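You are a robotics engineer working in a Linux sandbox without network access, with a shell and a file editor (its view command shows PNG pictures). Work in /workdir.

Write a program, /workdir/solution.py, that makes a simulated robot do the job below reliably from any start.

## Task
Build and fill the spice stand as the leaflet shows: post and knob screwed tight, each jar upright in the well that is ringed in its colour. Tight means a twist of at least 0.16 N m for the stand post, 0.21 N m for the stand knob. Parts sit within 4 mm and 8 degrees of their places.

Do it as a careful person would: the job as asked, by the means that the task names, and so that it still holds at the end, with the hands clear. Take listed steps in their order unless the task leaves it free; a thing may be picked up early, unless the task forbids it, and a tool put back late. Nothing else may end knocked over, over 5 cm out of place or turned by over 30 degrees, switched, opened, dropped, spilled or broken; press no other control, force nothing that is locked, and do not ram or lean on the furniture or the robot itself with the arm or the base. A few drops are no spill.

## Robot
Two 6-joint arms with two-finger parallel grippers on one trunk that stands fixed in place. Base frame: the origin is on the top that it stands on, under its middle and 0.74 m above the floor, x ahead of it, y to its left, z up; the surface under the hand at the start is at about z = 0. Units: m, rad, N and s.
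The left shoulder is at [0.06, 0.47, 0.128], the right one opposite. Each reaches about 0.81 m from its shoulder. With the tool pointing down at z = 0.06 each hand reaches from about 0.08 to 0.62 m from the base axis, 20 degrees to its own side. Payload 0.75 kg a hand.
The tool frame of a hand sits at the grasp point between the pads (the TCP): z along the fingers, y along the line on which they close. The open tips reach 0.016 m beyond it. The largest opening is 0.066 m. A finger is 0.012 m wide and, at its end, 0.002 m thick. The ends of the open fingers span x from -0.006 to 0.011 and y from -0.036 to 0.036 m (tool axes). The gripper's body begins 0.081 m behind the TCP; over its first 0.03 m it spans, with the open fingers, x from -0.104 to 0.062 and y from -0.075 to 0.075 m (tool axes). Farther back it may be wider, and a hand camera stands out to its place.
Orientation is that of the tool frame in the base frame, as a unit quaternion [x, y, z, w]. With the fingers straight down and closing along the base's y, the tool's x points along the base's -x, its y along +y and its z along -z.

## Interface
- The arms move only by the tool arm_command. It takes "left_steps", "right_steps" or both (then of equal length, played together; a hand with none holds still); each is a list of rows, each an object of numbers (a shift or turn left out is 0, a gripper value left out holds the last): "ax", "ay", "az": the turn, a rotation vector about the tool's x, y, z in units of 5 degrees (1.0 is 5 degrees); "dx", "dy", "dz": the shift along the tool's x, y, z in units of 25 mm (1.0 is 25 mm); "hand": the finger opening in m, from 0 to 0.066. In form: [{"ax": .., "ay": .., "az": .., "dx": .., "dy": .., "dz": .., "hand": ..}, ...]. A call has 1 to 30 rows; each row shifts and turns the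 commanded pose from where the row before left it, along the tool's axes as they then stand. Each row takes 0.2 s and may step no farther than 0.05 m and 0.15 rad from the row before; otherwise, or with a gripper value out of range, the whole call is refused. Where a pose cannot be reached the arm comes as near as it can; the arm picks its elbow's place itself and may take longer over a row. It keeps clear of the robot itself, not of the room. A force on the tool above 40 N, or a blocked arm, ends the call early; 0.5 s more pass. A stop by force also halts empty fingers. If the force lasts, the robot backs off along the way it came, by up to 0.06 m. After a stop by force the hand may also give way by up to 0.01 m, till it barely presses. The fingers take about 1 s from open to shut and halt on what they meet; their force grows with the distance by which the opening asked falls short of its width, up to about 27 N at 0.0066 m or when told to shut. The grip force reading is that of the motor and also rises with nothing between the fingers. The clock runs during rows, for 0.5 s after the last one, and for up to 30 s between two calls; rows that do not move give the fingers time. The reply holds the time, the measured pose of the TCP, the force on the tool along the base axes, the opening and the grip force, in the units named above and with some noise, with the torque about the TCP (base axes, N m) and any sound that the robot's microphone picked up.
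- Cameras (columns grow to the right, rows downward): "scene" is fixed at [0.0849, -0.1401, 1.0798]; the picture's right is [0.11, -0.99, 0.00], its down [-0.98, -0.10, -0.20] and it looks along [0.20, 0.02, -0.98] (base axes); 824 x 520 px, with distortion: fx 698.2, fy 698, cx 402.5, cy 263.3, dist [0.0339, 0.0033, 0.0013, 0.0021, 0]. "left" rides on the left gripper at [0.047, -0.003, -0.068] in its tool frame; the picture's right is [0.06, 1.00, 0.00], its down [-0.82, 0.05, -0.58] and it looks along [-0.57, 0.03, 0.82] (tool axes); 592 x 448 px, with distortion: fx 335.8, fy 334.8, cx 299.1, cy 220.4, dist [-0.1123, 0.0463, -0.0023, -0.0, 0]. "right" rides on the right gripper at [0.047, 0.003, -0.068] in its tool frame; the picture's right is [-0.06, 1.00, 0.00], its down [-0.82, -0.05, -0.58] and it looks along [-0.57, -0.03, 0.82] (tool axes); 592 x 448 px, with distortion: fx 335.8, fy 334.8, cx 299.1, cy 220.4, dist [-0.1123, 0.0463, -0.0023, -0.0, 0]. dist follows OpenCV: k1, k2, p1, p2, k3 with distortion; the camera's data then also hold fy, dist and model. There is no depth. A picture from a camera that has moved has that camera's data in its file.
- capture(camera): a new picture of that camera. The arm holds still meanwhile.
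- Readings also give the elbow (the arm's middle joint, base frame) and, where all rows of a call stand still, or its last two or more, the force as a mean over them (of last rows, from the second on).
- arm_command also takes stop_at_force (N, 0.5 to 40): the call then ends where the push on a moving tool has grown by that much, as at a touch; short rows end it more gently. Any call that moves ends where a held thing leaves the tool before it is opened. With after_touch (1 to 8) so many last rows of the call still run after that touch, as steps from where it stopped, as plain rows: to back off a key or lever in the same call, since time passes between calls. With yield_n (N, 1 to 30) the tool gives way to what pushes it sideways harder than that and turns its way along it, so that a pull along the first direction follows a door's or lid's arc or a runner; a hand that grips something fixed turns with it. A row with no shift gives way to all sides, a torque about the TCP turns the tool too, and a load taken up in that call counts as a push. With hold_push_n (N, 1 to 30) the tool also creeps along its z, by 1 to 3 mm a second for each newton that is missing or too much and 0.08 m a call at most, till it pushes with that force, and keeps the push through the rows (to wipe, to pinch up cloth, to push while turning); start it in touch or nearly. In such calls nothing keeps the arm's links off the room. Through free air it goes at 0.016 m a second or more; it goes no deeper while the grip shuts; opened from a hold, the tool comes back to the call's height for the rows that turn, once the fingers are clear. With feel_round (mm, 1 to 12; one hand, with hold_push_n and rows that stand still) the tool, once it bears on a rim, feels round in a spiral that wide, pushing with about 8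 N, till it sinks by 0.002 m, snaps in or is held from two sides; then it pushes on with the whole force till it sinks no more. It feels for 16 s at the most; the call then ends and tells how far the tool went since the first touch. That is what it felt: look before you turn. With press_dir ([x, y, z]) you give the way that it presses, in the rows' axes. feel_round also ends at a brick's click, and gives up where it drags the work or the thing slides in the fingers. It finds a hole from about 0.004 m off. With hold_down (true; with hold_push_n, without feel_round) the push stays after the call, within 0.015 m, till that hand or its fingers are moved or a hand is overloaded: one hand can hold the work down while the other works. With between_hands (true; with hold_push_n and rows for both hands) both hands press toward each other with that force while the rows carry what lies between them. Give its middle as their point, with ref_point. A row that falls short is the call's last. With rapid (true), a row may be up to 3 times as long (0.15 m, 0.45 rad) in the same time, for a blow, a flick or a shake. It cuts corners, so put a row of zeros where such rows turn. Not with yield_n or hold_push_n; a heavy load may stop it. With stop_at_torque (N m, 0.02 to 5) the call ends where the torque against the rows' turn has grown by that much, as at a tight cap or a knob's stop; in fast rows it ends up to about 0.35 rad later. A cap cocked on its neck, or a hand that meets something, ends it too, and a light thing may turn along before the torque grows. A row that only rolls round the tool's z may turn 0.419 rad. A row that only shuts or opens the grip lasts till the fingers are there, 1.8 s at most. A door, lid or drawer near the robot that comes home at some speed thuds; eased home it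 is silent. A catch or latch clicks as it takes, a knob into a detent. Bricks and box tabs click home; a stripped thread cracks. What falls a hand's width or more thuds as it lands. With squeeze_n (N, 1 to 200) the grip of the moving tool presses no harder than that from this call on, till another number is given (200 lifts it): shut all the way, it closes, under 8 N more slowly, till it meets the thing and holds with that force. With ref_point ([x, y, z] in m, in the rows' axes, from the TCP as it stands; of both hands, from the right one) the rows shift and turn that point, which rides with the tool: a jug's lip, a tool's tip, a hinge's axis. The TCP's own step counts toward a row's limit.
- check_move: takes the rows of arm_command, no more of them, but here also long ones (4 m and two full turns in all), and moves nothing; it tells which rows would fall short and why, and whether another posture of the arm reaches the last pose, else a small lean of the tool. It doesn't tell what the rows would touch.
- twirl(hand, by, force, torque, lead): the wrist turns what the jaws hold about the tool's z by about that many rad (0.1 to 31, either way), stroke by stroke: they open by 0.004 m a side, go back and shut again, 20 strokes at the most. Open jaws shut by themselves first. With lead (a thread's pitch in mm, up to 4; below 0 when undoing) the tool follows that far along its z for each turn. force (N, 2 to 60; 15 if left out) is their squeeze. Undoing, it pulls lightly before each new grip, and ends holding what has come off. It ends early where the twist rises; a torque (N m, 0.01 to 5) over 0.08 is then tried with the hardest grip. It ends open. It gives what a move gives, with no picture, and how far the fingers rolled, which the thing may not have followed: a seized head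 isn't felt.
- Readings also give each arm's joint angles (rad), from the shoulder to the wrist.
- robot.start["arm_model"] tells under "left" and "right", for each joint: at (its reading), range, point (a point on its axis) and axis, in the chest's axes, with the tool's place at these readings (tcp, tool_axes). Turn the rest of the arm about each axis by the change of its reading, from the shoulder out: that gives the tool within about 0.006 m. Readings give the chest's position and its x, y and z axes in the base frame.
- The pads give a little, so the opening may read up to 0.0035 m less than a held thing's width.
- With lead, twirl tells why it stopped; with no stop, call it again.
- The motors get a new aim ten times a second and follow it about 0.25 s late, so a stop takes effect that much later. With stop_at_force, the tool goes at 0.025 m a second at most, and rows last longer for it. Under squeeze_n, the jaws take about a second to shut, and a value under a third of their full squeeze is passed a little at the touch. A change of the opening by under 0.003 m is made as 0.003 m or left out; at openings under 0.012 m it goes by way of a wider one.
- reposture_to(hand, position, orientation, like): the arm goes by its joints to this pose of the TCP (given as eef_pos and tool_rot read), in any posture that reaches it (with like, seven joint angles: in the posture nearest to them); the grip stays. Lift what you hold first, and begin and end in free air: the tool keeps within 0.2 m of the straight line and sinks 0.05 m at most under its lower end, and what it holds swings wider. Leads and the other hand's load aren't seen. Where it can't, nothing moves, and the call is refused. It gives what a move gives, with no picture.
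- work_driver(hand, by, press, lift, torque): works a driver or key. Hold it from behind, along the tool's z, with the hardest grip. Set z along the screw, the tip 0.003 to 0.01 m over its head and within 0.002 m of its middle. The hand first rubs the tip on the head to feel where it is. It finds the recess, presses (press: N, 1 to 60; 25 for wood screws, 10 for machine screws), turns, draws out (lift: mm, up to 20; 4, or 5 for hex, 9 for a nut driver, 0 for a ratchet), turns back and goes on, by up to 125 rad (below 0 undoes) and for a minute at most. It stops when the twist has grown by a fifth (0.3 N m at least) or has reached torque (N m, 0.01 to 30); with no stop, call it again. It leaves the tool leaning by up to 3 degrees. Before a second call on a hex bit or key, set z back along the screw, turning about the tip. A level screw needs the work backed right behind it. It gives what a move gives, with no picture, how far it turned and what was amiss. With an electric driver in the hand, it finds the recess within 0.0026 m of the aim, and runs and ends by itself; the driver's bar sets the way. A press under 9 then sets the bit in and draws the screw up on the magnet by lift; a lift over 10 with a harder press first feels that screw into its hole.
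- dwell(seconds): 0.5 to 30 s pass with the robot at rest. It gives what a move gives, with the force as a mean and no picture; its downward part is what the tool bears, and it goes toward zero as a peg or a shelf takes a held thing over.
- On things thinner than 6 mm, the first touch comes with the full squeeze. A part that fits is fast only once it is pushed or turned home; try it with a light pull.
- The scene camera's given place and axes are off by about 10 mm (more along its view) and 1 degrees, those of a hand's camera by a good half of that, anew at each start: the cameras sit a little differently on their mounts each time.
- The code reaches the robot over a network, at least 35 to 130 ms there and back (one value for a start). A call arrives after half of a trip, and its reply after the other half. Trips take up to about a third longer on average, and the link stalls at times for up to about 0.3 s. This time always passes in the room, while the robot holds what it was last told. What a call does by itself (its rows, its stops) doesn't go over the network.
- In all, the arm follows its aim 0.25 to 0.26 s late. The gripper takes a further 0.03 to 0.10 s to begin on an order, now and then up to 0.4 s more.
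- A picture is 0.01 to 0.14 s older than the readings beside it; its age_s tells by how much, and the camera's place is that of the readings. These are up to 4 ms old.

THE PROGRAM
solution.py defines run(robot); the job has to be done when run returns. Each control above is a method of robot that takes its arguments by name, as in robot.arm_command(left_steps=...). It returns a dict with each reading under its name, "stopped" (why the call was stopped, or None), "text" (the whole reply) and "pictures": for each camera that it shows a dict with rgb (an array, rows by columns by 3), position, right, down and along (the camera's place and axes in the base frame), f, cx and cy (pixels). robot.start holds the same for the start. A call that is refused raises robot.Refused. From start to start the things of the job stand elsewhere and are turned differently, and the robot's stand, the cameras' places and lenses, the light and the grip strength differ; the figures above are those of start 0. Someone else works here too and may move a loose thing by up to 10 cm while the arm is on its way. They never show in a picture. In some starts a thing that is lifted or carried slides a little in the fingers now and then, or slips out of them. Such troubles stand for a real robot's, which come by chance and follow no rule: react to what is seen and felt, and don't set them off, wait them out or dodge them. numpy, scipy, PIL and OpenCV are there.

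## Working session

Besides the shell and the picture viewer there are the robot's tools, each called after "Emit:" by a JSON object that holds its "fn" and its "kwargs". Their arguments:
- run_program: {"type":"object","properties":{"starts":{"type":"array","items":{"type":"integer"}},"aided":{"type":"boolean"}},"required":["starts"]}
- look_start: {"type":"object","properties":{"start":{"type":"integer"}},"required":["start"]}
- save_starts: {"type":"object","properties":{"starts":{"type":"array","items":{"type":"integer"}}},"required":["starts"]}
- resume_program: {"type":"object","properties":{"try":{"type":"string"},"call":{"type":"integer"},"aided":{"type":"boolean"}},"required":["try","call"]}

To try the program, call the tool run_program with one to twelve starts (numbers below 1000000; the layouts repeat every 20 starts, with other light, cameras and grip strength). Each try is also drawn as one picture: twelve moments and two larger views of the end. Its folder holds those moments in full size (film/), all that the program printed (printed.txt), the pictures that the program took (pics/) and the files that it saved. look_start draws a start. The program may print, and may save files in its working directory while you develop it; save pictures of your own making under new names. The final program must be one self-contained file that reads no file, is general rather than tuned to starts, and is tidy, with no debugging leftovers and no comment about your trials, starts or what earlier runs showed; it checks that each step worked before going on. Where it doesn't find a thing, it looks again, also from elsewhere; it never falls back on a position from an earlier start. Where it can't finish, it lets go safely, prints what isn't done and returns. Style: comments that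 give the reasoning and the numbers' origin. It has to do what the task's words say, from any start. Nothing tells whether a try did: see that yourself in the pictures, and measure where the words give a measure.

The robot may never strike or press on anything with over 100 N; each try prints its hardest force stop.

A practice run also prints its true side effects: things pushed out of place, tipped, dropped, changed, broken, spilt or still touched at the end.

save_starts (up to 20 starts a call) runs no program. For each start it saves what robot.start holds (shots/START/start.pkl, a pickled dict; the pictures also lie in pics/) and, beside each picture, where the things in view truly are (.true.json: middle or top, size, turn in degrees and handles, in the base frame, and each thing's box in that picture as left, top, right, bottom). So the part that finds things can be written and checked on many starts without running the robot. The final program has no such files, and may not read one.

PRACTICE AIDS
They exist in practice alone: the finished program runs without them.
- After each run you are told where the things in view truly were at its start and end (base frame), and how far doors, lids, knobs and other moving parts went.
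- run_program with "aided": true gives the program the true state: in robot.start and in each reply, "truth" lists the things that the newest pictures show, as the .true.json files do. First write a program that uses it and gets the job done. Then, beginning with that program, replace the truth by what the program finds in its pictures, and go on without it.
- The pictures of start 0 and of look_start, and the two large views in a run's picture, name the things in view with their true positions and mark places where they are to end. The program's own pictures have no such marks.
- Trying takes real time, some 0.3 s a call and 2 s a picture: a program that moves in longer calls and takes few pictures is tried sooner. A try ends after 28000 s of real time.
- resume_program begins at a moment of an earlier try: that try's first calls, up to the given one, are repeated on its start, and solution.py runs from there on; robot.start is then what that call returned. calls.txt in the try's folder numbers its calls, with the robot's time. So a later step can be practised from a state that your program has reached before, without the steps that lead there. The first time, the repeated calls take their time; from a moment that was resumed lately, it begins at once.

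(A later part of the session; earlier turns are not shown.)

```bash
cd /workdir && cat src/g_lookout.py src/h_plan.py
```

```text
# ---------------------------------------------------------------------------------------------
# Knowing where the parts are

def grid(x, y, step, z=(0, 0)):
    """Points this far apart that fill the spans in x, y and z."""
    spans = (np.linspace(a, b, 1 + int(round((b - a) / step))) for a, b in (x, y, z))
    return np.stack(np.meshgrid(*spans), axis=-1).reshape(-1, 3)


def every_way(part, middles, axes):
    """The feet and axes of a turned part that has its pivot at any of these points, and any of
    these axes."""
    axes = np.repeat(axes, len(middles), axis=0)
    return np.resize(middles, axes.shape) - part.pivot[2] * axes, axes


class Lookout:
    """Keeps the room's record true, with the hands' cameras: the scene camera may look past an
    arm or along the table. `unsure` holds the parts whose recorded place no picture has
    confirmed yet, or that one has missed there; `lost` holds those that have to be searched
    for, with the point to begin at."""
    TABLE = (0.02, 0.52), (-0.68, 0.56)  # As far as the hands can work, in x and in y.
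    MIDDLE = np.array([0.33, -0.05, 0.0])

    def __init__(self, room, arms):
        self.room, self.places, self.arms = room, room.places, arms
        self.unsure, self.lost, self.vain_searches = set(), {}, collections.Counter()
        self.chance = np.random.default_rng(0)

    def make_way(self, arm=None):
        for other in self.arms:
            if other is not arm:
                other.park()

    def viewpoints(self, arm, target, distances):
        """Clear postures in which the camera sees the target just short of the fingertips (27
        degrees from the tool's axis), and the ways from the target to the camera."""
        outward, tools = bearing(target - arm.linkage.shoulder), []
        for turn, slant, distance in itertools.product(range(-150, 151, 25), range(10, 60, 12),
                                                       distances):
            axes = facing(outward + turn * DEG, (slant - 27) * DEG)
            eye = target + distance * rot_z(outward + turn * DEG) @ rot_y(-slant * DEG) @ UP
            tools.append(pose(axes, eye - axes @ arm.mount[:3, 3]))
        q = np.array([arm.linkage.joints(T) for T in tools])
        # The fingers stay above the post's height, in case a part stands where none is recorded.
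        clear = (arm.clearance(q) > 0.04) & (np.array(tools)[:, 2, 3] > 0.17)
        return q[clear], (np.array(tools) @ arm.mount)[clear, :3, 3] - target

    def sight_foot(self, arm):
        """Fit the camera's mount to the fingers, and the foot to nine very different views."""
        self.make_way(arm)
        x, y, _ = target = self.places[FOOT][:3, 3]
        q, _ = self.viewpoints(arm, target, (0.24, 0.3, 0.36))
        if not len(q):
            raise Trouble(f"the {arm.side} hand can't get a view of the foot")
        chosen = [q[arm.sweep(q, np.median(q, axis=0)).argmin()]]
        while len(chosen) < 9:
            chosen.append(q[np.min([arm.sweep(q, c) for c in chosen], axis=0).argmax()])
        views, mounts = [], []
        while chosen:
            nearest = chosen.pop(int(arm.sweep(np.array(chosen), arm.q()).argmin()))
            arm.travel(arm.linkage.tool(nearest))
            views.append(arm.capture())
            mounts.append(to_vector(inverse(arm.linkage.tool(arm.reading)) @ views[-1].pose))
        arm.given_mount = from_vector(np.mean(mounts, axis=0))
        region = (x - 0.18, x + 0.18, y - 0.18, y + 0.18)
        fits = [(view, find_plate(view, FOOT, FOOT.height, region)) for view in views]
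        fits = [(view, fit) for view, fit in fits if fit.hits > 120]
        if len(fits) < 5:
            raise Trouble(f"the {arm.side} camera saw the foot too seldom")
        gain = colour_gain([(view, fit.pose) for view, fit in fits])
        arm.gain = arm.gain * gain
        # In the mean of the pictures only the fingers stay sharp.
        steady = copy.copy(views[0])
        steady.rgb = (np.mean([view.rgb for view in views], axis=0) * gain).astype(np.float32)
        steady.pose = arm.given_mount
        fingers = find_fingers(steady, arm.gap, np.eye(4))
        if fingers.hits < 50:
            raise Trouble(f"the {arm.side} camera doesn't show its fingers clearly")
        arm.mount = inverse(fingers.pose) @ arm.given_mount
        for view, fit in fits:
            fit.pose = inverse(view.pose) @ fit.pose
        return [(arm.reading_of(view), fit) for view, fit in fits]

    def calibrate(self):
        """Find the foot and calibrate both arms on it."""
        fits = (self.anywhere(view, FOOT) for view in self.search_views(self.MIDDLE))
        fit = next(filter(None, fits), None)
        if not fit:
            raise Trouble("the foot is not to be found")
        self.places[FOOT] = shift(z=FOOT.height)
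        self.room.put(FOOT, fit.pose)
        foot, worst = fit_linkages({arm: self.sight_foot(arm) for arm in self.arms},
                                   self.places[FOOT])
        self.room.put(FOOT, foot)
        # The first arm looks once more, in case the foot has been moved meanwhile.
        fits = (self.near(view, FOOT)[0] for view in self.views_of(foot[:3, 3], arms=self.arms[:1]))
        if worst > 8 or not any(fit and apart(fit.pose, foot) < 0.005 for fit in fits):
            raise Trouble("the views of the foot don't agree")

    def survey(self):
        """Make a first record of what stands to the left and to the right of the foot."""
        targets = self.places[FOOT][:3, 3] + [(0, 0.3, 0), (0, -0.3, 0)]
        views = [view for target in targets
                 for view in itertools.islice(self.views_of(target, 0.36, 15, each=3), 3)]
        for part in (TIER, *JARS.values(), POST, KNOB):
            fits = list(filter(None, (self.anywhere(view, part) for view in views)))
            if fits:
                # A sheen can give a lid another colour in one picture, so the pictures vote.
                best = max(fits, key=lambda fit: fit.score + sum(
                    other.score for other in fits if apart(other.pose, fit.pose) < 0.02))
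                self.room.put(part, best.pose)
                self.unsure.add(part)
            else:
                self.lose(part, targets[0 if part in JARS.values() else 1])

    def prepare(self):
        self.calibrate()
        self.survey()

    def uncovered(self, view, part):
        """The view without the parts that may stand before this one."""
        T, eye = self.places[part], view.pose
        things = {**self.places, **{arm.held: arm.tool() @ arm.in_hand
                                    for arm in self.arms if arm.held}}
        hulls = []
        for other, S in things.items():
            if Plate in (type(part), type(other)):
                covers = apply(S, other.middle)[2] > apply(T, part.middle)[2]
            else:
                covers = (other not in self.places or apart(S, eye) < apart(T, eye)
                          and apply(S, other.skin)[:, 2].max() > apply(T, part.skin)[:, 2].min())
            if covers and other is not part:
                hulls += [apply(S, skin_of([solid])) for solid in other.solids]
        return view.without(hulls)

    def near(self, view, part, reach=0.012):
        """The fit of a part within this reach of its recorded place, or None; and the share of
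        its edges that would show there."""
        T, view = self.places[part], self.uncovered(view, part)
        edges = part.edges(apply(inverse(T), view.pose[:3, 3]))[0]
        shown = view.shows(apply(T, edges))
        if shown * len(edges) < 25:
            return None, shown
        # Only a part that has fallen is likely to have tipped or to lie higher or lower.
        fallen = 3 if lean(T) else 1
        if isinstance(part, Plate):
            spread = [0.005, 0.005, 0.002 * fallen, 0.008 * fallen, 0.008 * fallen, 0.05]
            starts = sorted(grid((-reach, reach), (-reach, reach), reach / 2), key=np.linalg.norm)
            fits = (fit_edges(view, part, shift(*start) @ T, spread, (10, 5, 3, 1.5))
                    for start in starts)
            return next((fit for fit in fits if fit.hits >= 20 and fit.share > 0.6), None), shown
        distance = np.linalg.norm(apply(T, part.middle) - view.pose[:3, 3])
        step = np.clip(distance / 60, 0.002, 0.004)
        middles = apply(T, part.pivot) + grid((-reach, reach), (-reach, reach), step)
        # The two ends of a lying jar are easily mixed up from afar.
        axes = [T[:3, 2], -T[:3, 2]] if lean(T) > 45 * DEG else [T[:3, 2]]
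        fit = find_turned(view, part, *every_way(part, middles, axes), step,
                          [0.01, 0.01, 0.003 * fallen, 0.04 * fallen, 0.04 * fallen, 1e-6], T)
        return (fit if self.believable(part, fit) else None), shown

    def believable(self, part, fit):
        """Wood grain and shadows meet up to 60 % of a turned part's outline, the part itself
        mostly over 70 %. An empty well can pass for a tipped jar, but one sunk in the plate."""
        if not fit or fit.share < 0.6:
            return False
        axis = apply(fit.pose, np.outer([0.25, 0.5, 0.75], part.height * UP))
        return lean(fit.pose) < 15 * DEG or self.room.height_over(axis).min() > 0.4 * part.radius

    def surface(self, step):
        """Points on the table or the trays' floors, and on the plates where these cover them."""
        spots = grid(*self.TABLE, step)
        spots[:, 2] = np.maximum(1 - self.room.height_over(spots + UP), 0.003)
        return spots

    def anywhere(self, view, part, last=None, wrong=()):
        """Search a picture for a part that stands on the table. One that was lost at the point
        `last` may also have fallen, but is not at the points known to be wrong."""
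        if isinstance(part, Plate):
            fit = max((find_plate(view, part, part.height + z, np.ravel(self.TABLE))
                       for z in ([0.002] if last is None else np.arange(0.002, 0.14, 0.044))),
                      key=lambda f: f.hits)
            return fit if fit.hits > 80 and fit.share > (0.7 if last is None else 0.4) else None
        # Other parts and the dark insides of the wells could be taken for it.
        wells = np.vstack([apply(T, list(p.wells.values())) for p, T in self.places.items()
                           if isinstance(p, Plate)])
        view = view.without(well + 0.021 * circle(12) for well in wells)
        rest = view.without(apply(T, p.skin) for p, T in self.places.items() if isinstance(p, Turned)
                            and (p not in self.room.stand or SEATS[p][0] is self.room.top()))
        spots = self.surface(0.004)
        low = spots[spots[:, 2] < 0.01]
        searches = [(rest, low + part.pivot, [UP], 0.004, 0.02)]
        if last is not None:
            raised = np.vstack([spots[spots[:, 2] > 0.01], wells - 0.016 * UP])
            on_head = np.vstack([low, raised]) + part.height * UP - part.pivot
            heap = np.vstack([grid((-0.12, 0.12), (-0.12, 0.12), 0.008) + (*last[:2], z)
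                              for z in np.arange(0.03, 0.2, 0.03)])
            heap = heap[self.room.height_over(heap) > 0.01]
            searches += [(rest, raised + part.pivot, [UP], 0.004, 0.02),
                         (rest, self.surface(0.007) + part.radius * UP, circle(24), 0.007, 0.15),
                         (rest, on_head, [-UP], 0.004, 0.02),
                         (view, heap, sphere(120), 0.008, 0.2)]
        fits = []
        for picture, middles, axes, step, loose in searches:
            for point in wrong:
                middles = middles[np.linalg.norm(middles - point, axis=1) > 0.02]
            fit = find_turned(picture, part, *every_way(part, middles, axes), step,
                              [0.01, 0.01, loose / 15, loose, loose, 1e-6])
            if self.believable(part, fit) and fit.hits > 45:
                fits.append(fit)
                if fit.share > 0.72 and fit.hits > 80:
                    break
        return max(fits, key=lambda f: f.score, default=None)

    def review(self, view, parts):
        """Bring the record of these parts up to date from a picture. Gives their fits."""
        fits = {}
        for part in set(parts) & set(self.places):
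            fit, shown = self.near(view, part, 0.016 if part in self.unsure else 0.008)
            if fit and shown > (0.15 if isinstance(part, Plate) else 0.35):
                fits[part] = fit
            elif shown > 0.7:
                self.unsure.add(part)
        # A shift that the parts share is the arm's own error in this posture, up to 10 mm. The
        # hidden ones go along with it, and one that has shifted otherwise needs another look.
        shifts = {p: apply(fit.pose, p.middle) - apply(self.places[p], p.middle)
                  for p, fit in fits.items()}
        shared = np.median(list(shifts.values()), axis=0) if len(shifts) > 2 else None
        for part in set(parts) & set(self.places):
            if part in fits:
                self.room.put(part, fits[part].pose)
                self.unsure.discard(part)
                if shared is not None and np.linalg.norm(shifts[part] - shared) > 0.008:
                    self.unsure.add(part)
            elif shared is not None:
                self.room.put(part, shift(*shared) @ self.places[part])
        return fits

    def loose_parts(self, around, reach):
        return [p for p, T in self.places.items()
                if p not in self.room.stand and apart(T, around) < reach]

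    def views_of(self, target, distance=0.27, slant=30, ignore=(), arms=None, each=2):
        """Pictures of a point from several sides by each hand in turn, the nearer hand first,
        from about this distance and this many degrees off the vertical."""
        for arm in arms or sorted(self.arms, key=lambda a: abs(target - a.linkage.shoulder)[1]):
            self.make_way(arm)
            q, rays = self.viewpoints(arm, target, distance * np.array([0.85, 1, 1.25]))
            if len(q):
                sight = target + np.linspace(0.02, 0.6, 20)[:, None] * rays[:, None]
                cost = ((self.room.clearance(sight, -1, (arm.side, *ignore)) < 0.01)
                        + 2 * abs(np.linalg.norm(rays, axis=1) / distance - 1)
                        + abs(np.arccos(unit(rays)[:, 2]) - slant * DEG)
                        + 0.3 * arm.sweep(q, arm.q()) + 0.1 * abs(q[:, 5]))
                for _ in range(each):
                    best, sides = (cost + 10 * (arm.clearance(q) < 0.02)).argmin(), unit(rays[:, :2])
                    cost += 1.5 * (sides @ sides[best] > np.cos(40 * DEG))
                    arm.travel(arm.linkage.tool(q[best]))
                    yield self.look(arm)

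    def table_views(self):
        """A picture of the table's middle by each empty hand, with the parts blotted out."""
        hulls = [apply(T, part.skin) for part, T in self.places.items()]
        return [view.without(hulls) for arm in self.arms if not arm.held
                for view in self.views_of(np.array([0.25, 0.2 * arm.linkage.shoulder[1], 0]),
                                          0.36, 15, arms=[arm], each=1)]

    def look(self, arm):
        """A picture by one hand, with the other arm and the arms' bases blotted out."""
        shapes = [shape for other in self.arms if other is not arm for shape in other.shapes()]
        return arm.look().without(shapes + [apply(T, skin_of(solids)) for T, solids in self.room.bases])

    def inspect(self, part, proof=1):
        """Go and look at a part and what stands round it; tells whether the pictures show it
        there, with this many more edge points met than missed."""
        for view in self.views_of(apply(self.places[part], part.middle), ignore=[part]):
            self.unsure.add(part)
            fits = self.review(view, {part, *self.loose_parts(self.places[part], 0.2)})
            proof -= fits[part].score if part in fits else 0
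            if proof <= 0 and part not in self.unsure:
                break
        if proof <= 0:
            self.unsure.discard(part)
        return proof <= 0

    def search_views(self, last):
        """The table bit by bit, beginning where a part was last known. The slant is left to
        chance, so that a second search looks behind other things than the first."""
        spots = sorted(grid((0.2, 0.44), (-0.6, 0.48), 0.24), key=lambda p: np.linalg.norm(p - last))
        yield from self.views_of(last * (1, 1, 0), 0.33, self.chance.uniform(10, 25))
        for target in spots:
            yield from itertools.islice(self.views_of(target, 0.36, self.chance.uniform(10, 35)), 2)

    def lose(self, part, last):
        self.lost[part] = last
        self.unsure.discard(part)
        if part not in self.room.stand:
            self.places.pop(part, None)

    def find(self, part):
        """Search for a lost part. A find must be borne out by more than one good picture gives."""
        last, wrong = self.lost[part], []
        self.lose(part, last)
        for view in self.search_views(last):
            for _ in range(2):
                fit = self.anywhere(view, part, last, wrong)
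                if not fit:
                    break
                self.room.put(part, fit.pose)
                if self.inspect(part, 130):
                    del self.lost[part]
                    return
                self.lose(part, last)
                wrong.append(apply(fit.pose, part.pivot))
        self.vain_searches[part] += 1
        self.unsure |= set(self.places) - self.room.stand  # It may have been taken for another.
        raise Trouble(f"the {part.name} is not to be found")

    def make_sure(self):
        """Look at all doubtful parts, then search for the lost ones."""
        while self.unsure or self.lost:
            part = min(self.unsure or self.lost, key=lambda p: p.name)
            if part in self.lost:
                self.find(part)
            elif not self.inspect(part):
                self.lose(part, apply(self.places[part], part.middle))

    def measure_held(self, arm, view):
        """Measure how a part sits in the fingers: it may have slid, or swung about the line
        between the pads."""
        part = arm.held
        swung = [view.tool @ pose(rot_y(a * DEG), 0.008 * UP) @ shift(z=-0.008) @ arm.in_hand
                 for a in sorted(range(-32, 33, 4), key=abs)]
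        if isinstance(part, Plate):
            fit = max((fit_edges(view, part, T, [0.005] * 3 + [0.05] * 3, (16, 8, 4, 2, 1.5))
                       for T in swung[:9]), key=lambda f: f.score)
        else:
            slides = grid((-0.008, 0.008), (0, 0), 0.002, (-0.01, 0.024)) @ view.tool[:3, :3].T
            fit = find_turned(view, part, np.vstack([T[:3, 3] + slides for T in swung]),
                              np.repeat([T[:3, 2] for T in swung], len(slides), axis=0), 0.002,
                              [0.005] * 3 + [0.06, 0.06, 1e-6], swung[0])
        if not fit or fit.share < 0.45:
            raise Trouble(f"the {part.name} is not seen in the fingers")
        arm.in_hand = inverse(view.tool) @ fit.pose
        return fit


# ---------------------------------------------------------------------------------------------
# Choosing grips

class Grip:
    """A way to hold a part: its pose in the tool frame, its width between the pads, the openings
    before it is taken and after it is let go, and how much less this grip is liked (in m of
    clearance)."""

    def __init__(self, in_hand, width, wide, narrow, cost=0.0):
        self.in_hand, self.width = in_hand, width
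        self.wide, self.narrow, self.cost = wide, narrow, cost


Move = collections.namedtuple("Move", "rating arm grip")
NO_MOVE = Move(-1.0, None, None)


def grip_at(point, axes, pad):
    """A part's pose in the tool frame, with this spot of the pads at this point of the part."""
    return inverse(pose(axes, point - axes @ pad))


def grips_across(part, heights, tilts, pad=(0.003, 0, 0.008)):
    """Grips on a turned part at these heights, the first being the best, and at these tilts in
    degrees. At a tilt of 10 the camera sees a jar's side, and its well under it."""
    found, wide, narrow = [], 2 * part.radius + 0.02, 2 * part.radius + 0.012
    for height, tilt in itertools.product(heights, tilts):
        width = round(2 * part.radius_at(height), 3)
        found.append(Grip(grip_at(height * UP, facing(0, tilt * DEG), pad), width, wide, narrow,
                          0.0001 * min(abs(tilt - 10), 40) + 0.05 * abs(heights[0] - height)))
    return found


def placing_grips(part):
    if part is TIER:
        # By the wall between two wells, with the middle of the tier before the camera and the
        # fingertips 11 mm down in the wells.
        wells, pad = list(TIER.wells.values()), (0.003, 0, Fingers.TIP - 0.011)
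        return [Grip(grip_at((a + b) / 2, facing(bearing(-a - b)), pad), 0.025, 0.042, 0.040)
                for a, b in zip(wells, np.roll(wells, 1, axis=0))]
    if part in (POST, KNOB):
        # The post's flange and the lower edge of the knob's head lie 10 mm behind the fingertips
        # and on the wrist's axis, ready to be turned.
        return grips_across(part, [0.103 if part is POST else 0.0211], [0], (0, 0, 0.004))
    # Beyond 30 degrees the well drops out of the picture.
    return grips_across(part, [0.056], [0, 10, 20, 30])


def carrying_grips(part):
    """Grips for moving a part however it lies; none in which the camera sees it end on."""
    if part is TIER:
        return placing_grips(part)
    heights = {POST: [0.055], KNOB: [0.028, 0.006]}.get(part, [0.056, 0.038, 0.018])
    return grips_across(part, heights, [*range(-140, -59, 10), *range(-20, 121, 10)])


def raking_grips(part):
    """No true grips: the open fingers reach only 9 mm down a lying part, and one of them stands
    right beside it, where a gap is too narrow for more."""
    if part is TIER:
        return []
    heights = {POST: [0.055], KNOB: [0.028]}.get(part, [0.038, 0.064, 0.012])
    radius, found = part.radius_at(heights[0]), []
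    for side in (1, -1):
        pad = 0.003, side * (Arm.OPEN / 2 - radius), Fingers.TIP + radius - 0.009
        found += grips_across(part, heights, [-120, -100, -80, 60, 80, 100], pad)
    return [Grip(grip.in_hand, grip.width, Arm.OPEN, Arm.OPEN, grip.cost) for grip in found]


def holding_poses(arm, part, T, in_hand):
    """The tool's poses for holding a part at T. A turned part may be taken from any side: the
    first is the one that the hand is turned to now or, if the part lies, has the pads level."""
    if isinstance(part, Plate):
        return np.array([T @ inverse(in_hand)])
    axes = (arm.tool() @ in_hand)[:3, :3]
    if 45 * DEG < lean(T) < 135 * DEG:
        axes = turn_onto(UP, T[:3, 2]) @ rot_z(bearing(T[:3, 2]))
    axes = turn_onto(axes[:, 2], T[:3, 2]) @ axes
    return np.array([pose(axes @ rot_z(a * DEG), T[:3, 3]) @ inverse(in_hand)
                     for a in range(0, 360, 15)])


def twisted(tool, in_hand, height, angle):
    """The tool's pose with the part that it holds raised and turned about its own axis."""
    return shift(z=height) @ tool @ in_hand @ pose(rot_z(angle)) @ inverse(in_hand)


def best_posture(arm, part, T, in_hand, gap, rise, twist=0.0):
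    """The tool's best pose for holding a part at T, and a rating of the room that the hand has
    there and on its way straight down from `rise` above, twisting the part to and fro; None
    where it has none."""
    tools = holding_poses(arm, part, T, in_hand)
    # The fingers point downward and, so that they come down on either side, stand abreast.
    tools = tools[(tools[:, 2, 2] < -0.25) & (abs(tools[:, 2, 1]) < 0.3)]
    if not len(tools):
        return None, -1.0
    way = dict.fromkeys([(0, 0), (rise / 2, twist), (rise / 2, -twist), (rise, 0)])
    q = np.array([[arm.linkage.joints(twisted(tool, in_hand, *step)) for step in way]
                  for tool in tools])
    slack = arm.slack(q.reshape(-1, 6)).reshape(-1, len(way))
    inside = (slack[:, 0] > -arm.STRETCH / 2) & (slack.min(axis=1) > -arm.STRETCH)
    if not inside.any():
        return None, -1.0
    tools, q, slack = tools[inside], q[inside], slack[inside].min(axis=1)
    floor = min(Room.TRAY_FLOOR, apply(T, part.skin)[:, 2].min())
    clear = arm.clearance(q.reshape(-1, 6), hand_skin(gap), floor, [part], arm.STRETCH)
    clear = clear.reshape(-1, len(way)).min(axis=1)
    rating = (np.minimum(clear, 0.014) + 0.3 * np.minimum(slack, 0.02)
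              - 0.002 * (1 + tools[:, 2, 2]) - 0.008 * abs(tools[:, 2, 1])
              - 0.0015 * abs(q[:, 0, 5]) - 0.003 * arm.sweep(q[:, 0], arm.q()).clip(0, 0.3))
    # A hand that is already there doesn't turn for a small gain.
    there = np.linalg.norm(tools[:, :3, :3] - arm.tool()[:3, :3], axis=(1, 2)) < 0.15
    there &= apart(T, arm.tool()) < 0.08
    k = np.where(clear > 0.003, rating + 0.004 * there, -1).argmax()
    return (tools[k], rating[k]) if clear[k] > 0.003 else (None, -1.0)


def takes(arms, part, T, grips):
    """The ways to take a part that is at T, each as its rating, arm and grip; the best first."""
    found = []
    for arm, grip in itertools.product(arms, grips):
        tool, rating = best_posture(arm, part, T, grip.in_hand, grip.wide, 0.05)
        if tool is not None:
            found.append(Move(rating - grip.cost, arm, grip))
    return sorted(found, key=lambda move: -move.rating)


def best_move(part, ways, end):
    """Of these ways to take a part, the best for setting it down at a pose, or NO_MOVE."""
    best = NO_MOVE
    for rating, arm, grip in ways:
        if rating > best.rating:
            tool, at_end = best_posture(arm, part, end, grip.in_hand, grip.narrow, hover(part),
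                                        wiggle(part) if lean(end) < DEG else 0.0)
            if tool is not None and at_end - grip.cost > best.rating:
                best = Move(min(rating, at_end - grip.cost), arm, grip)
    return best


def resting(part, spot, heading=None):
    """A part's pose with its middle over a spot: upright, or lying with its top that way."""
    if heading is None:
        return shift(*spot + (part.height if isinstance(part, Plate) else 0) * UP)
    axes = rot_z(heading) @ rot_y(np.pi / 2)
    return pose(axes, spot + part.radius * UP - part.height / 2 * axes[:, 2])


def hover(part):
    """The height over its seat at which a part is lined up: 5 mm clear of the stud or rim."""
    return SEATS[part][2] + 0.005


def wiggle(part):
    """A well is only 1 mm wider than its jar. Twisted to and fro by this much on its way in,
    the jar slips off the well's bevel instead of sticking there."""
    return 4 * DEG if part in JARS.values() else 0.0
```

```bash
cd /workdir && cat src/i_job.py
```

```text
# ---------------------------------------------------------------------------------------------
# The job

class Job:
    SHOULDERS = {"left": (0.06, 0.47, 0.128), "right": (0.06, -0.47, 0.128)}
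    # In N m as the wrist reads it: half over the least that counts as tight, to allow for the
    # joint's friction; and the most that it reads on a free thread (0.04, with 0.025 of noise).
    TWIST, RUNNING = {POST: 0.24, KNOB: 0.315}, 0.11
    # How far over its seat a screwed part comes to rest on its thread.
    THREAD = {POST: 0.0055, KNOB: 0.008}
    # The hand's aim sinks by this much for a stroke. The arm's give turns that into a push of
    # 2 N per mm, which keeps the stand on the table; a harder one lets the knob drag the tier.
    PRESS = {POST: 0.0045, KNOB: 0.002}

    def __init__(self, robot):
        self.robot, self.room = robot, Room(self.SHOULDERS.values())
        self.places = self.room.places
        self.arms = [Arm(robot, side, Linkage(at), self.room)
                     for side, at in self.SHOULDERS.items()]
        self.lookout = Lookout(self.room, self.arms)
        self.placing = {part: placing_grips(part) for part in SEATS}
        self.carrying = {part: carrying_grips(part) for part in SEATS}
        self.came_from = None  # Where the part in hand was taken.
        self.relayed, self.troubled = set(), False

    def seat(self, part):
        plate, place, _ = SEATS[part]
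        return self.places[plate] @ place

    def posture(self, arm, part, T, *how):
        tool, _ = best_posture(arm, part, T, *how)
        if tool is None:
            raise Trouble(f"the {arm.side} hand has no room for the {part.name}")
        return tool

    # Taking and leaving

    def see(self, arm, part, others=()):
        """Measure a part and others from where the hand is; all must be where they were."""
        self.lookout.unsure.add(part)
        self.lookout.review(arm.look(), {part, *others})
        if self.lookout.unsure:
            raise Trouble("not where expected: " + names(self.lookout.unsure))

    def centre(self, arm, part, grip):
        """With the open fingers round a part, put them right by what the camera shows."""
        within = 0.0012 if part in self.TWIST else 0.002
        for _ in range(4):
            self.see(arm, part)
            T = min(holding_poses(arm, part, self.places[part], grip.in_hand),
                    key=lambda T: np.linalg.norm(T - arm.tool()))
            if apart(T, arm.tool()) < 1.2 * within and abs((T - arm.tool())[2, 3]) < 0.004:
                return
            if arm.sweep(arm.linkage.joints(T), arm.q()) > 0.05:
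                raise Trouble(f"the {part.name} doesn't lie between the fingers as expected")
            arm.settle(T, within)

    def approach(self, arm, part, grip):
        """Look at a part from close by, then lower the open fingers round it."""
        def tool():
            return self.posture(arm, part, self.places[part], grip.in_hand, grip.wide, 0.02)

        grip.cost += 0.002  # If this goes wrong, the next try may do better with another grip.
        arm.grip_used = grip
        arm.grip(grip.wide)
        T = tool()
        back = T @ shift(z=-0.075)
        arm.travel(back if arm.clearance(arm.linkage.joints(back)) > 0.01 else arm.above(T, 0.06))
        self.see(arm, part, self.lookout.loose_parts(self.places[part], 0.2))
        T = tool()
        arm.travel(arm.above(T, 0.05))
        if arm.slide(T, stop_at_force=25):
            raise Trouble(f"the hand met something on its way down to the {part.name}")
        self.centre(arm, part, grip)

    def pick(self, arm, part, grip):
        self.approach(arm, part, grip)
        arm.grip(0.0)
        self.came_from = self.places.pop(part)
        arm.held, arm.in_hand = part, inverse(arm.tool()) @ self.came_from
        self.check_hold(arm)
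        arm.rise(0.05)
        self.check_hold(arm)

    def check_hold(self, arm):
        if not arm.holds(arm.grip_used):
            raise Trouble(f"the fingers stand {arm.gap * 1000:.0f} mm apart: "
                          f"they don't hold the {arm.held.name}")

    def let_go(self, arm, T):
        """Open the fingers and rise; the part is then expected at T."""
        part = arm.held
        arm.grip(arm.grip_used.narrow)
        arm.held = None
        self.room.put(part, T)
        self.lookout.unsure.add(part)
        arm.rise(0.04)

    # Putting in place

    def sight(self, arm, watcher):
        """The held part's offset from its seat, and the seat, from one picture by the watcher."""
        plate, place, _ = SEATS[arm.held]
        view = self.lookout.look(watcher)
        if watcher is not arm:
            view.tool = arm.tool()
        self.check_hold(arm)
        self.lookout.measure_held(arm, view)
        fit, shown = self.lookout.near(view, plate, 0.008)
        if fit:
            self.room.put(plate, fit.pose)
        elif shown > 0.2:
            self.lookout.unsure.add(plate)
            raise Trouble(f"the {plate.name} is not where it was")
        seat = (fit.pose if fit else self.places[plate]) @ place
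        return inverse(seat) @ view.tool @ arm.in_hand, seat

    def seating(self, arm, seat):
        """The tool's pose with the held part in its seat."""
        part = arm.held
        return self.posture(arm, part, seat, arm.in_hand, arm.grip_used.narrow, hover(part),
                            wiggle(part))

    def align(self, arm, watcher):
        """Bring the held part over its stud or well. Gives the last sighting."""
        part, height = arm.held, hover(arm.held)
        # The chamfers catch 2 mm on a stud and 3.5 mm in a well; each move errs by 0.8 mm.
        within = 0.0013 if part in JARS.values() else 0.0008
        for attempt in range(7):
            off, seat = self.sight(arm, watcher)
            if (np.hypot(*off[:2, 3]) < within + 0.00015 * attempt
                    and abs(off[2, 3] - height) < 0.004 and lean(off) < 2 * DEG):
                return off, seat
            T = self.seating(arm, seat)
            if off[2, 3] < height - 0.004:
                arm.rise(height + 0.008 - off[2, 3])
            arm.slide(shift(z=height) @ T)
            arm.settle(shift(z=height) @ T, within, arm.in_hand[:3, 3])
        raise Trouble(f"the {part.name} can't be brought over its place")

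    def ease(self, arm, off, seat, height):
        """Move the held part from this offset down to a height over its seat, and most of the
        way to its middle; a jar is twisted to and fro meanwhile."""
        by, T = seat[:3, :3] @ (height * UP - off[:3, 3] * (0.7, 0.7, 1)), arm.aimed()
        arm.slide(*(shift(*by * (1, 1, share)) @ twisted(T, arm.in_hand, 0, way * wiggle(arm.held))
                    for share, way in ((0.55, 0), (0.7, 1), (0.9, -1), (1, 0))), stop_at_force=25)

    def lower(self, arm, watcher, rest):
        """Carry the held part to its stud or well and lower it till it rests this far over its
        seat. Gives its pose there."""
        part, entry = arm.held, SEATS[arm.held][2]
        arm.travel(arm.above(self.seating(arm, self.seat(part)), hover(part) + 0.025))
        for _ in range(4):
            off, seat = self.align(arm, watcher)
            # Till the part is past the bevels the steps are short, so that it is hardly pressed.
            goal = entry - (0.009 if wiggle(part) else 0.006)
            for _ in range(5):
                before = off[2, 3]
                self.ease(arm, off, seat, goal)
                off, seat = self.sight(arm, watcher)
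                if off[2, 3] < rest + 0.003:
                    return seat @ off
                if off[2, 3] > min(entry - 0.0018, before - 0.001):
                    break
                goal = rest - 0.002 if off[2, 3] < entry - 0.005 else off[2, 3] - 0.004
            arm.rise(hover(part) + 0.01 - off[2, 3])
        raise Trouble(f"the {part.name} doesn't go down into its place")

    def misfit(self, part, off):
        """What is amiss with a part at this offset from its seat, or None. The task allows 4 mm
        and 8 degrees; the rest is left for the error of the measurement."""
        turn = np.linalg.norm(to_vector(off)[3:]) if isinstance(part, Plate) else lean(off)
        distance = np.linalg.norm(apply(off, part.middle) - part.middle)
        if distance > 0.003 or turn > 4.5 * DEG:
            return f"the {part.name} is {distance * 1000:.0f} mm and {turn / DEG:.0f} degrees off"
        return None

    def check_seat(self, view, part):
        """Count a part to the stand if this picture shows it in its place."""
        plate, place, _ = SEATS[part]
        on, fit = self.lookout.near(view, plate, 0.008)[0], self.lookout.near(view, part, 0.006)[0]
        if not fit:
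            raise Trouble(f"the {part.name} is not seen in its place")
        amiss = self.misfit(part, inverse((on.pose if on else self.places[plate]) @ place) @ fit.pose)
        if amiss:
            self.room.put(part, fit.pose)
            raise Trouble(amiss)
        self.accept(part)

    def accept(self, part):
        self.places[part] = self.seat(part)
        self.room.stand.add(part)
        self.lookout.unsure.discard(part)

    def stroke(self, arm, part):
        """Turn the gripped part as far as the wrist goes; tells whether it has become tight."""
        arm.slide(shift(z=-self.PRESS[part]) @ arm.aimed())
        easy = hard = 0
        for _ in range(60):
            left = arm.ROLL - arm.command[5]
            if left < 0.04:
                return False
            # The twist grows over the last radian of the thread; that is felt out in small steps.
            if easy < 4:
                arm.roll(0.04)
                twist = -arm.reply[arm.side + "_ft_torque"][2] * arm.tool()[2, 2]
                easy = easy + 1 if twist < self.RUNNING else 0
                hard += twist > self.TWIST[part]
                if hard == 5 or twist > self.TWIST[part] + 0.1:
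                    return True
            else:
                arm.roll(left, 0.19, stop_at_torque=0.08)
                easy = 0
        raise Trouble(f"the {part.name} turns stiffly but doesn't get tight")

    def tighten(self, arm, part, grip):
        """Screw down the part that stands on its stud between the fingers. The post takes four
        turns and the knob six."""
        for _ in range(10):
            arm.grip(0.0)
            tight = arm.holds(grip) and self.stroke(arm, part)
            arm.grip(grip.wide)
            if tight:
                arm.rise(0.03)
                return self.check_seat(arm.look(), part)
            arm.roll(-arm.ROLL - arm.command[5])
            self.lookout.review(arm.look(), [SEATS[part][0]])
            self.centre(arm, part, grip)
        raise Trouble(f"the {part.name} doesn't get tight")

    def post_watcher(self, arm):
        """The held tier fills its own hand's picture, so the other hand watches from the side."""
        watcher = next(other for other in self.arms if other is not arm)
        target = self.places[FOOT][:3, 3] + 0.09 * UP
        for view in self.lookout.views_of(target, 0.36, 46, self.room.stand, [watcher]):
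            fit, _ = self.lookout.near(view, FOOT)
            if fit:
                self.room.put(FOOT, fit.pose)
                return watcher
        self.lookout.unsure.add(FOOT)
        raise Trouble(f"the {watcher.side} hand can't watch the post")

    # Setting down elsewhere

    def over_spot(self, arm, spot):
        """The tool's pose with the held part 8 mm over a spot. The room is judged there: the part
        may sit a little deeper in the fingers than planned, and their tips may touch the table."""
        return self.posture(arm, arm.held, shift(z=0.008) @ spot, arm.in_hand,
                            arm.grip_used.narrow, 0.03)

    def put_aside(self, arm, spot):
        part = arm.held
        arm.travel(arm.above(self.over_spot(arm, spot), 0.032))
        with contextlib.suppress(Trouble):  # The last measurement will do for setting it down.
            self.lookout.measure_held(arm, arm.look())
        self.check_hold(arm)
        T = self.over_spot(arm, spot)
        arm.slide(shift(z=0.004) @ T)
        arm.settle(shift(z=0.004) @ T, 0.004)
        arm.slide(shift(z=-0.01) @ T, stop_at_force=25)
        self.let_go(arm, spot)
        self.see(arm, part)
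        under_top = apply(spot, part.skin)[:, 2].max() + Fingers.TIP - arm.tool()[2, 3]
        if under_top > 0.005:
            arm.rise(under_top + 0.01)

    def spare_spots(self, part, radius, views):
        """Places with a flat, bare surface this far round them: those that a picture shows in
        one tint, away from all that is recorded but this part."""
        spots = grid((0.16, 0.45), (-0.4, 0.4), 0.01) + 0.002 * UP
        rings = np.vstack([r * circle(16) for r in np.array([0.3, 0.7, 1]) * (radius + 0.014)])
        bare = np.zeros(len(spots), bool)
        for view in views:
            tints = tint(view.colours(view.pixels(spots[:, None] + rings)))
            bare |= abs(tints - tints.mean(axis=1, keepdims=True)).max(axis=(1, 2)) < 0.035
        room = self.room.clearance(spots[:, None] + 0.015 * UP, -1, [part]) - radius
        spots = spots[bare & (room > 0.025)]
        # Those that both arms reach best come first.
        spots = spots[np.argsort(np.max([np.linalg.norm(spots - arm.linkage.shoulder, axis=1)
                                         for arm in self.arms], axis=0))]
        while len(spots):
            yield spots[0]
            spots = spots[np.linalg.norm(spots - spots[0], axis=1) > 0.03]

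    def stops(self, part, views):
        """Spare poses for a part: those where it stands, and those where it lies."""
        standing = [resting(part, spot) for spot in self.spare_spots(part, part.radius, views)]
        if isinstance(part, Plate):
            return standing, []
        spots = self.spare_spots(part, max(part.radius, part.height / 2 - 0.005), views)
        return standing, [resting(part, spot, heading * DEG) for spot in spots
                          for heading in range(0, 360, 45)]

    def onward(self, part, T):
        """The best next move for a part at this pose: to its place if it stands, else upright."""
        self.room.hands.clear()  # The other hand will be out of the way.
        grips, goal = self.placing[part], self.seat(part)
        if lean(T) > 45 * DEG:
            grips, goal = self.carrying[part], resting(part, T[:3, 3] * (1, 1, 0) + 0.002 * UP)
        return best_move(part, takes(self.arms, part, T, grips), goal)

    def relay(self, part, stops, better_than, onward=True):
        """Set a part down at one of these poses, if that move and the one onward are rated
        better than this. Tells whether it did."""
        self.room.hands.clear()
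        ways = takes(self.arms, part, self.places[part], self.carrying[part])
        ways, found = [way for way in ways if way.rating > better_than], []
        for stop in stops:
            move = best_move(part, ways, stop)
            if move.rating > better_than:
                rating = min(move.rating, self.onward(part, stop).rating if onward else 1)
                found += [(rating, move, stop)] if rating > better_than else []
            if len(found) == 6:
                break
        if found:
            _, move, stop = max(found, key=lambda f: f[0])
            self.lookout.make_way(move.arm)
            self.pick(move.arm, part, move.grip)
            self.put_aside(move.arm, stop)
        return bool(found)

    def roll_out(self, part):
        """Roll a lying part away from what it lies against; tells whether there was a way."""
        def room(T):
            return self.room.clearance(apply(T, part.skin), -1, [part])

        self.room.hands.clear()
        T = self.places[part]
        for _, arm, grip in takes(self.arms, part, T, raking_grips(part)):
            tool, _ = best_posture(arm, part, T, grip.in_hand, grip.wide, 0.05)
            push = shift(*-0.018 * np.sign(grip.in_hand[1, 3]) * unit(tool[:3, 1] * (1, 1, 0)))
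            if (room(push @ T) > room(T) + 0.003
                    and best_posture(arm, part, push @ T, grip.in_hand, grip.wide, 0.05)[1] > -1):
                self.lookout.make_way(arm)
                self.approach(arm, part, grip)
                arm.slide(push @ arm.aimed(), stop_at_force=25)
                self.room.put(part, push @ self.places[part])
                self.lookout.unsure.add(part)
                arm.rise(0.05)
                return True
        return False

    def make_room(self, part, views):
        """Move away a loose part that may hinder this one; tells whether there was one."""
        def distance(T):
            return min(apart(T, self.places[part]), apart(T, self.seat(part)))

        others = set(self.places) - self.room.stand - {part}
        for other in sorted(others, key=lambda other: distance(self.places[other])):
            if distance(self.places[other]) < 0.11:
                stops = [T for T in itertools.chain(*self.stops(other, views)) if distance(T) > 0.11]
                if self.relay(other, stops, 0.0, onward=False):
                    return True
        return False

    def detour(self, part):
        """Bring a part that can't go straight to its place a step nearer to it. Moves with a few
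        mm to spare come first: a closer look may shift the record by that much."""
        views, fallen = self.lookout.table_views(), lean(self.places[part]) > 45 * DEG
        standing, lying = self.stops(part, views)
        lying = lying if fallen else []
        if not (self.relay(part, standing, 0.003) or self.relay(part, lying, 0.005)
                or self.relay(part, lying, 0.001) or fallen and self.roll_out(part)
                or self.relay(part, standing + lying, NO_MOVE.rating)
                or self.make_room(part, views)):
            self.lookout.unsure.add(part)
            raise Trouble(f"there is no way to bring the {part.name} to its place")

    # The order of work

    def install(self, part):
        """Take a part a step on toward its place, from wherever it is."""
        self.lookout.make_sure()
        off = inverse(self.seat(part)) @ self.places[part]
        if part not in self.TWIST and not self.misfit(part, off):
            return self.accept(part)
        rating, arm, grip = self.onward(part, self.places[part]) if lean(off) < 45 * DEG else NO_MOVE
        if not arm:
            return self.detour(part)
        # With less than 9 mm to spare, a way in two moves may be the safer one for a jar.
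        if rating < 0.009 and part in JARS.values() and part not in self.relayed:
            self.relayed.add(part)
            if self.relay(part, self.stops(part, self.lookout.table_views())[0], rating + 0.003):
                return None
        self.lookout.make_way(arm)
        if (part in self.TWIST and np.hypot(*off[:2, 3]) < 0.004 and lean(off) < 5 * DEG
                and abs(off[2, 3]) < self.THREAD[part] + 0.003):
            self.approach(arm, part, grip)
            return self.tighten(arm, part, grip)
        watcher = self.post_watcher(arm) if part is TIER else arm
        self.pick(arm, part, grip)
        if part in self.TWIST:
            self.room.put(part, self.lower(arm, watcher, self.THREAD[part]))
            arm.held = None
            return self.tighten(arm, part, grip)
        self.lower(arm, watcher, 0.0)
        self.let_go(arm, self.seat(part))
        return self.check_seat(self.lookout.look(watcher), part)

    def recover(self):
        """After a trouble: get the hands clear and empty, and doubt what may have been hit."""
        for arm in self.arms:
            arm.read(self.robot.dwell(seconds=0.5))
            if arm.held and not arm.holds(arm.grip_used):
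                part, arm.held = arm.held, None
                T = arm.tool() @ arm.in_hand
                self.lookout.lose(part, apply(T, part.middle))
                self.lookout.unsure.update(self.lookout.loose_parts(T, 0.15), [self.room.top()])
            if arm.shut and not arm.held:
                arm.grip(arm.grip_used.narrow)
            if arm.clearance(arm.q()) < arm.MARGIN:
                arm.rise(0.05)
        for arm in self.arms:
            if arm.held:
                self.free_hand(arm)

    def free_hand(self, arm):
        """Set the held part back where it stood, or else on a spare place."""
        def stops():
            if not lean(self.came_from):
                yield self.came_from
            yield from itertools.chain(*self.stops(part, self.lookout.table_views()))

        part = arm.held
        for stop in stops():
            self.lookout.make_way(arm)
            try:
                self.over_spot(arm, stop)
            except Trouble:
                continue
            return self.put_aside(arm, stop)
        raise Trouble(f"there is no place to set the {part.name} down")

    def look_over(self, jars):
        """Each jar of a filled plate must show in its well once more, or it is done again."""
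        middle = np.mean([apply(self.places[jar], jar.middle) for jar in jars], axis=0)
        for view in self.lookout.views_of(middle, ignore=self.room.stand):
            jars = {jar for jar in jars if not self.lookout.near(view, jar)[0]}
            if not jars:
                return
        self.room.stand -= jars
        self.lookout.unsure |= jars
        raise Trouble("no longer seen in place: " + names(jars))

    def set_down_anyhow(self, arm):
        """Lower the held part where it is till it rests on something, and let go."""
        drop = self.room.height_over(apply(arm.tool() @ arm.in_hand, arm.held.skin)).min()
        arm.slide(shift(z=-drop) @ arm.tool(), stop_at_force=15)
        self.let_go(arm, arm.tool() @ arm.in_hand)

    def attempt(self, step, *arguments):
        """Try a step, after clearing up the last trouble; tells whether it went well."""
        try:
            if self.troubled:
                self.recover()
                self.troubled = False
            step(*arguments)
        except Exception as trouble:  # Whatever it is, the hands must not stay as they are.
            print("Trouble:", trouble)
            self.troubled = True
        return not self.troubled

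    def complete(self, step):
        """Do one step of the leaflet; tells whether it is done. Wells far from the jars' side are
        filled first, and a jar that gives trouble waits till the others have made room."""
        tries, failures = collections.Counter(), collections.Counter()
        while not self.room.stand.issuperset(step):
            part = min(set(step) - self.room.stand,
                       key=lambda part: (failures[part] // 3, self.seat(part)[1, 3]))
            if tries[part] == 16 or 3 in self.lookout.vain_searches.values():
                return False
            tries[part] += 1
            failures[part] += not self.attempt(self.install, part)
            if len(step) > 1 and self.room.stand.issuperset(step):
                self.attempt(self.look_over, step)
        return True

    def clear_hands(self):
        """End with both hands empty and away from the work."""
        for _ in range(4):
            if self.attempt(self.lookout.make_way):
                return
            for arm in self.arms:
                if arm.held:
                    self.troubled = False
                    self.attempt(self.set_down_anyhow, arm)

    def work(self):
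        if any(self.attempt(self.lookout.prepare) for _ in range(4)):
            for step in STEPS:
                if not self.complete(step):
                    break
        self.clear_hands()
        undone = set(SEATS) - self.room.stand
        print("Not in place: " + names(undone) if undone else "The stand is built and filled.")


def run(robot):
    Job(robot).work()
```

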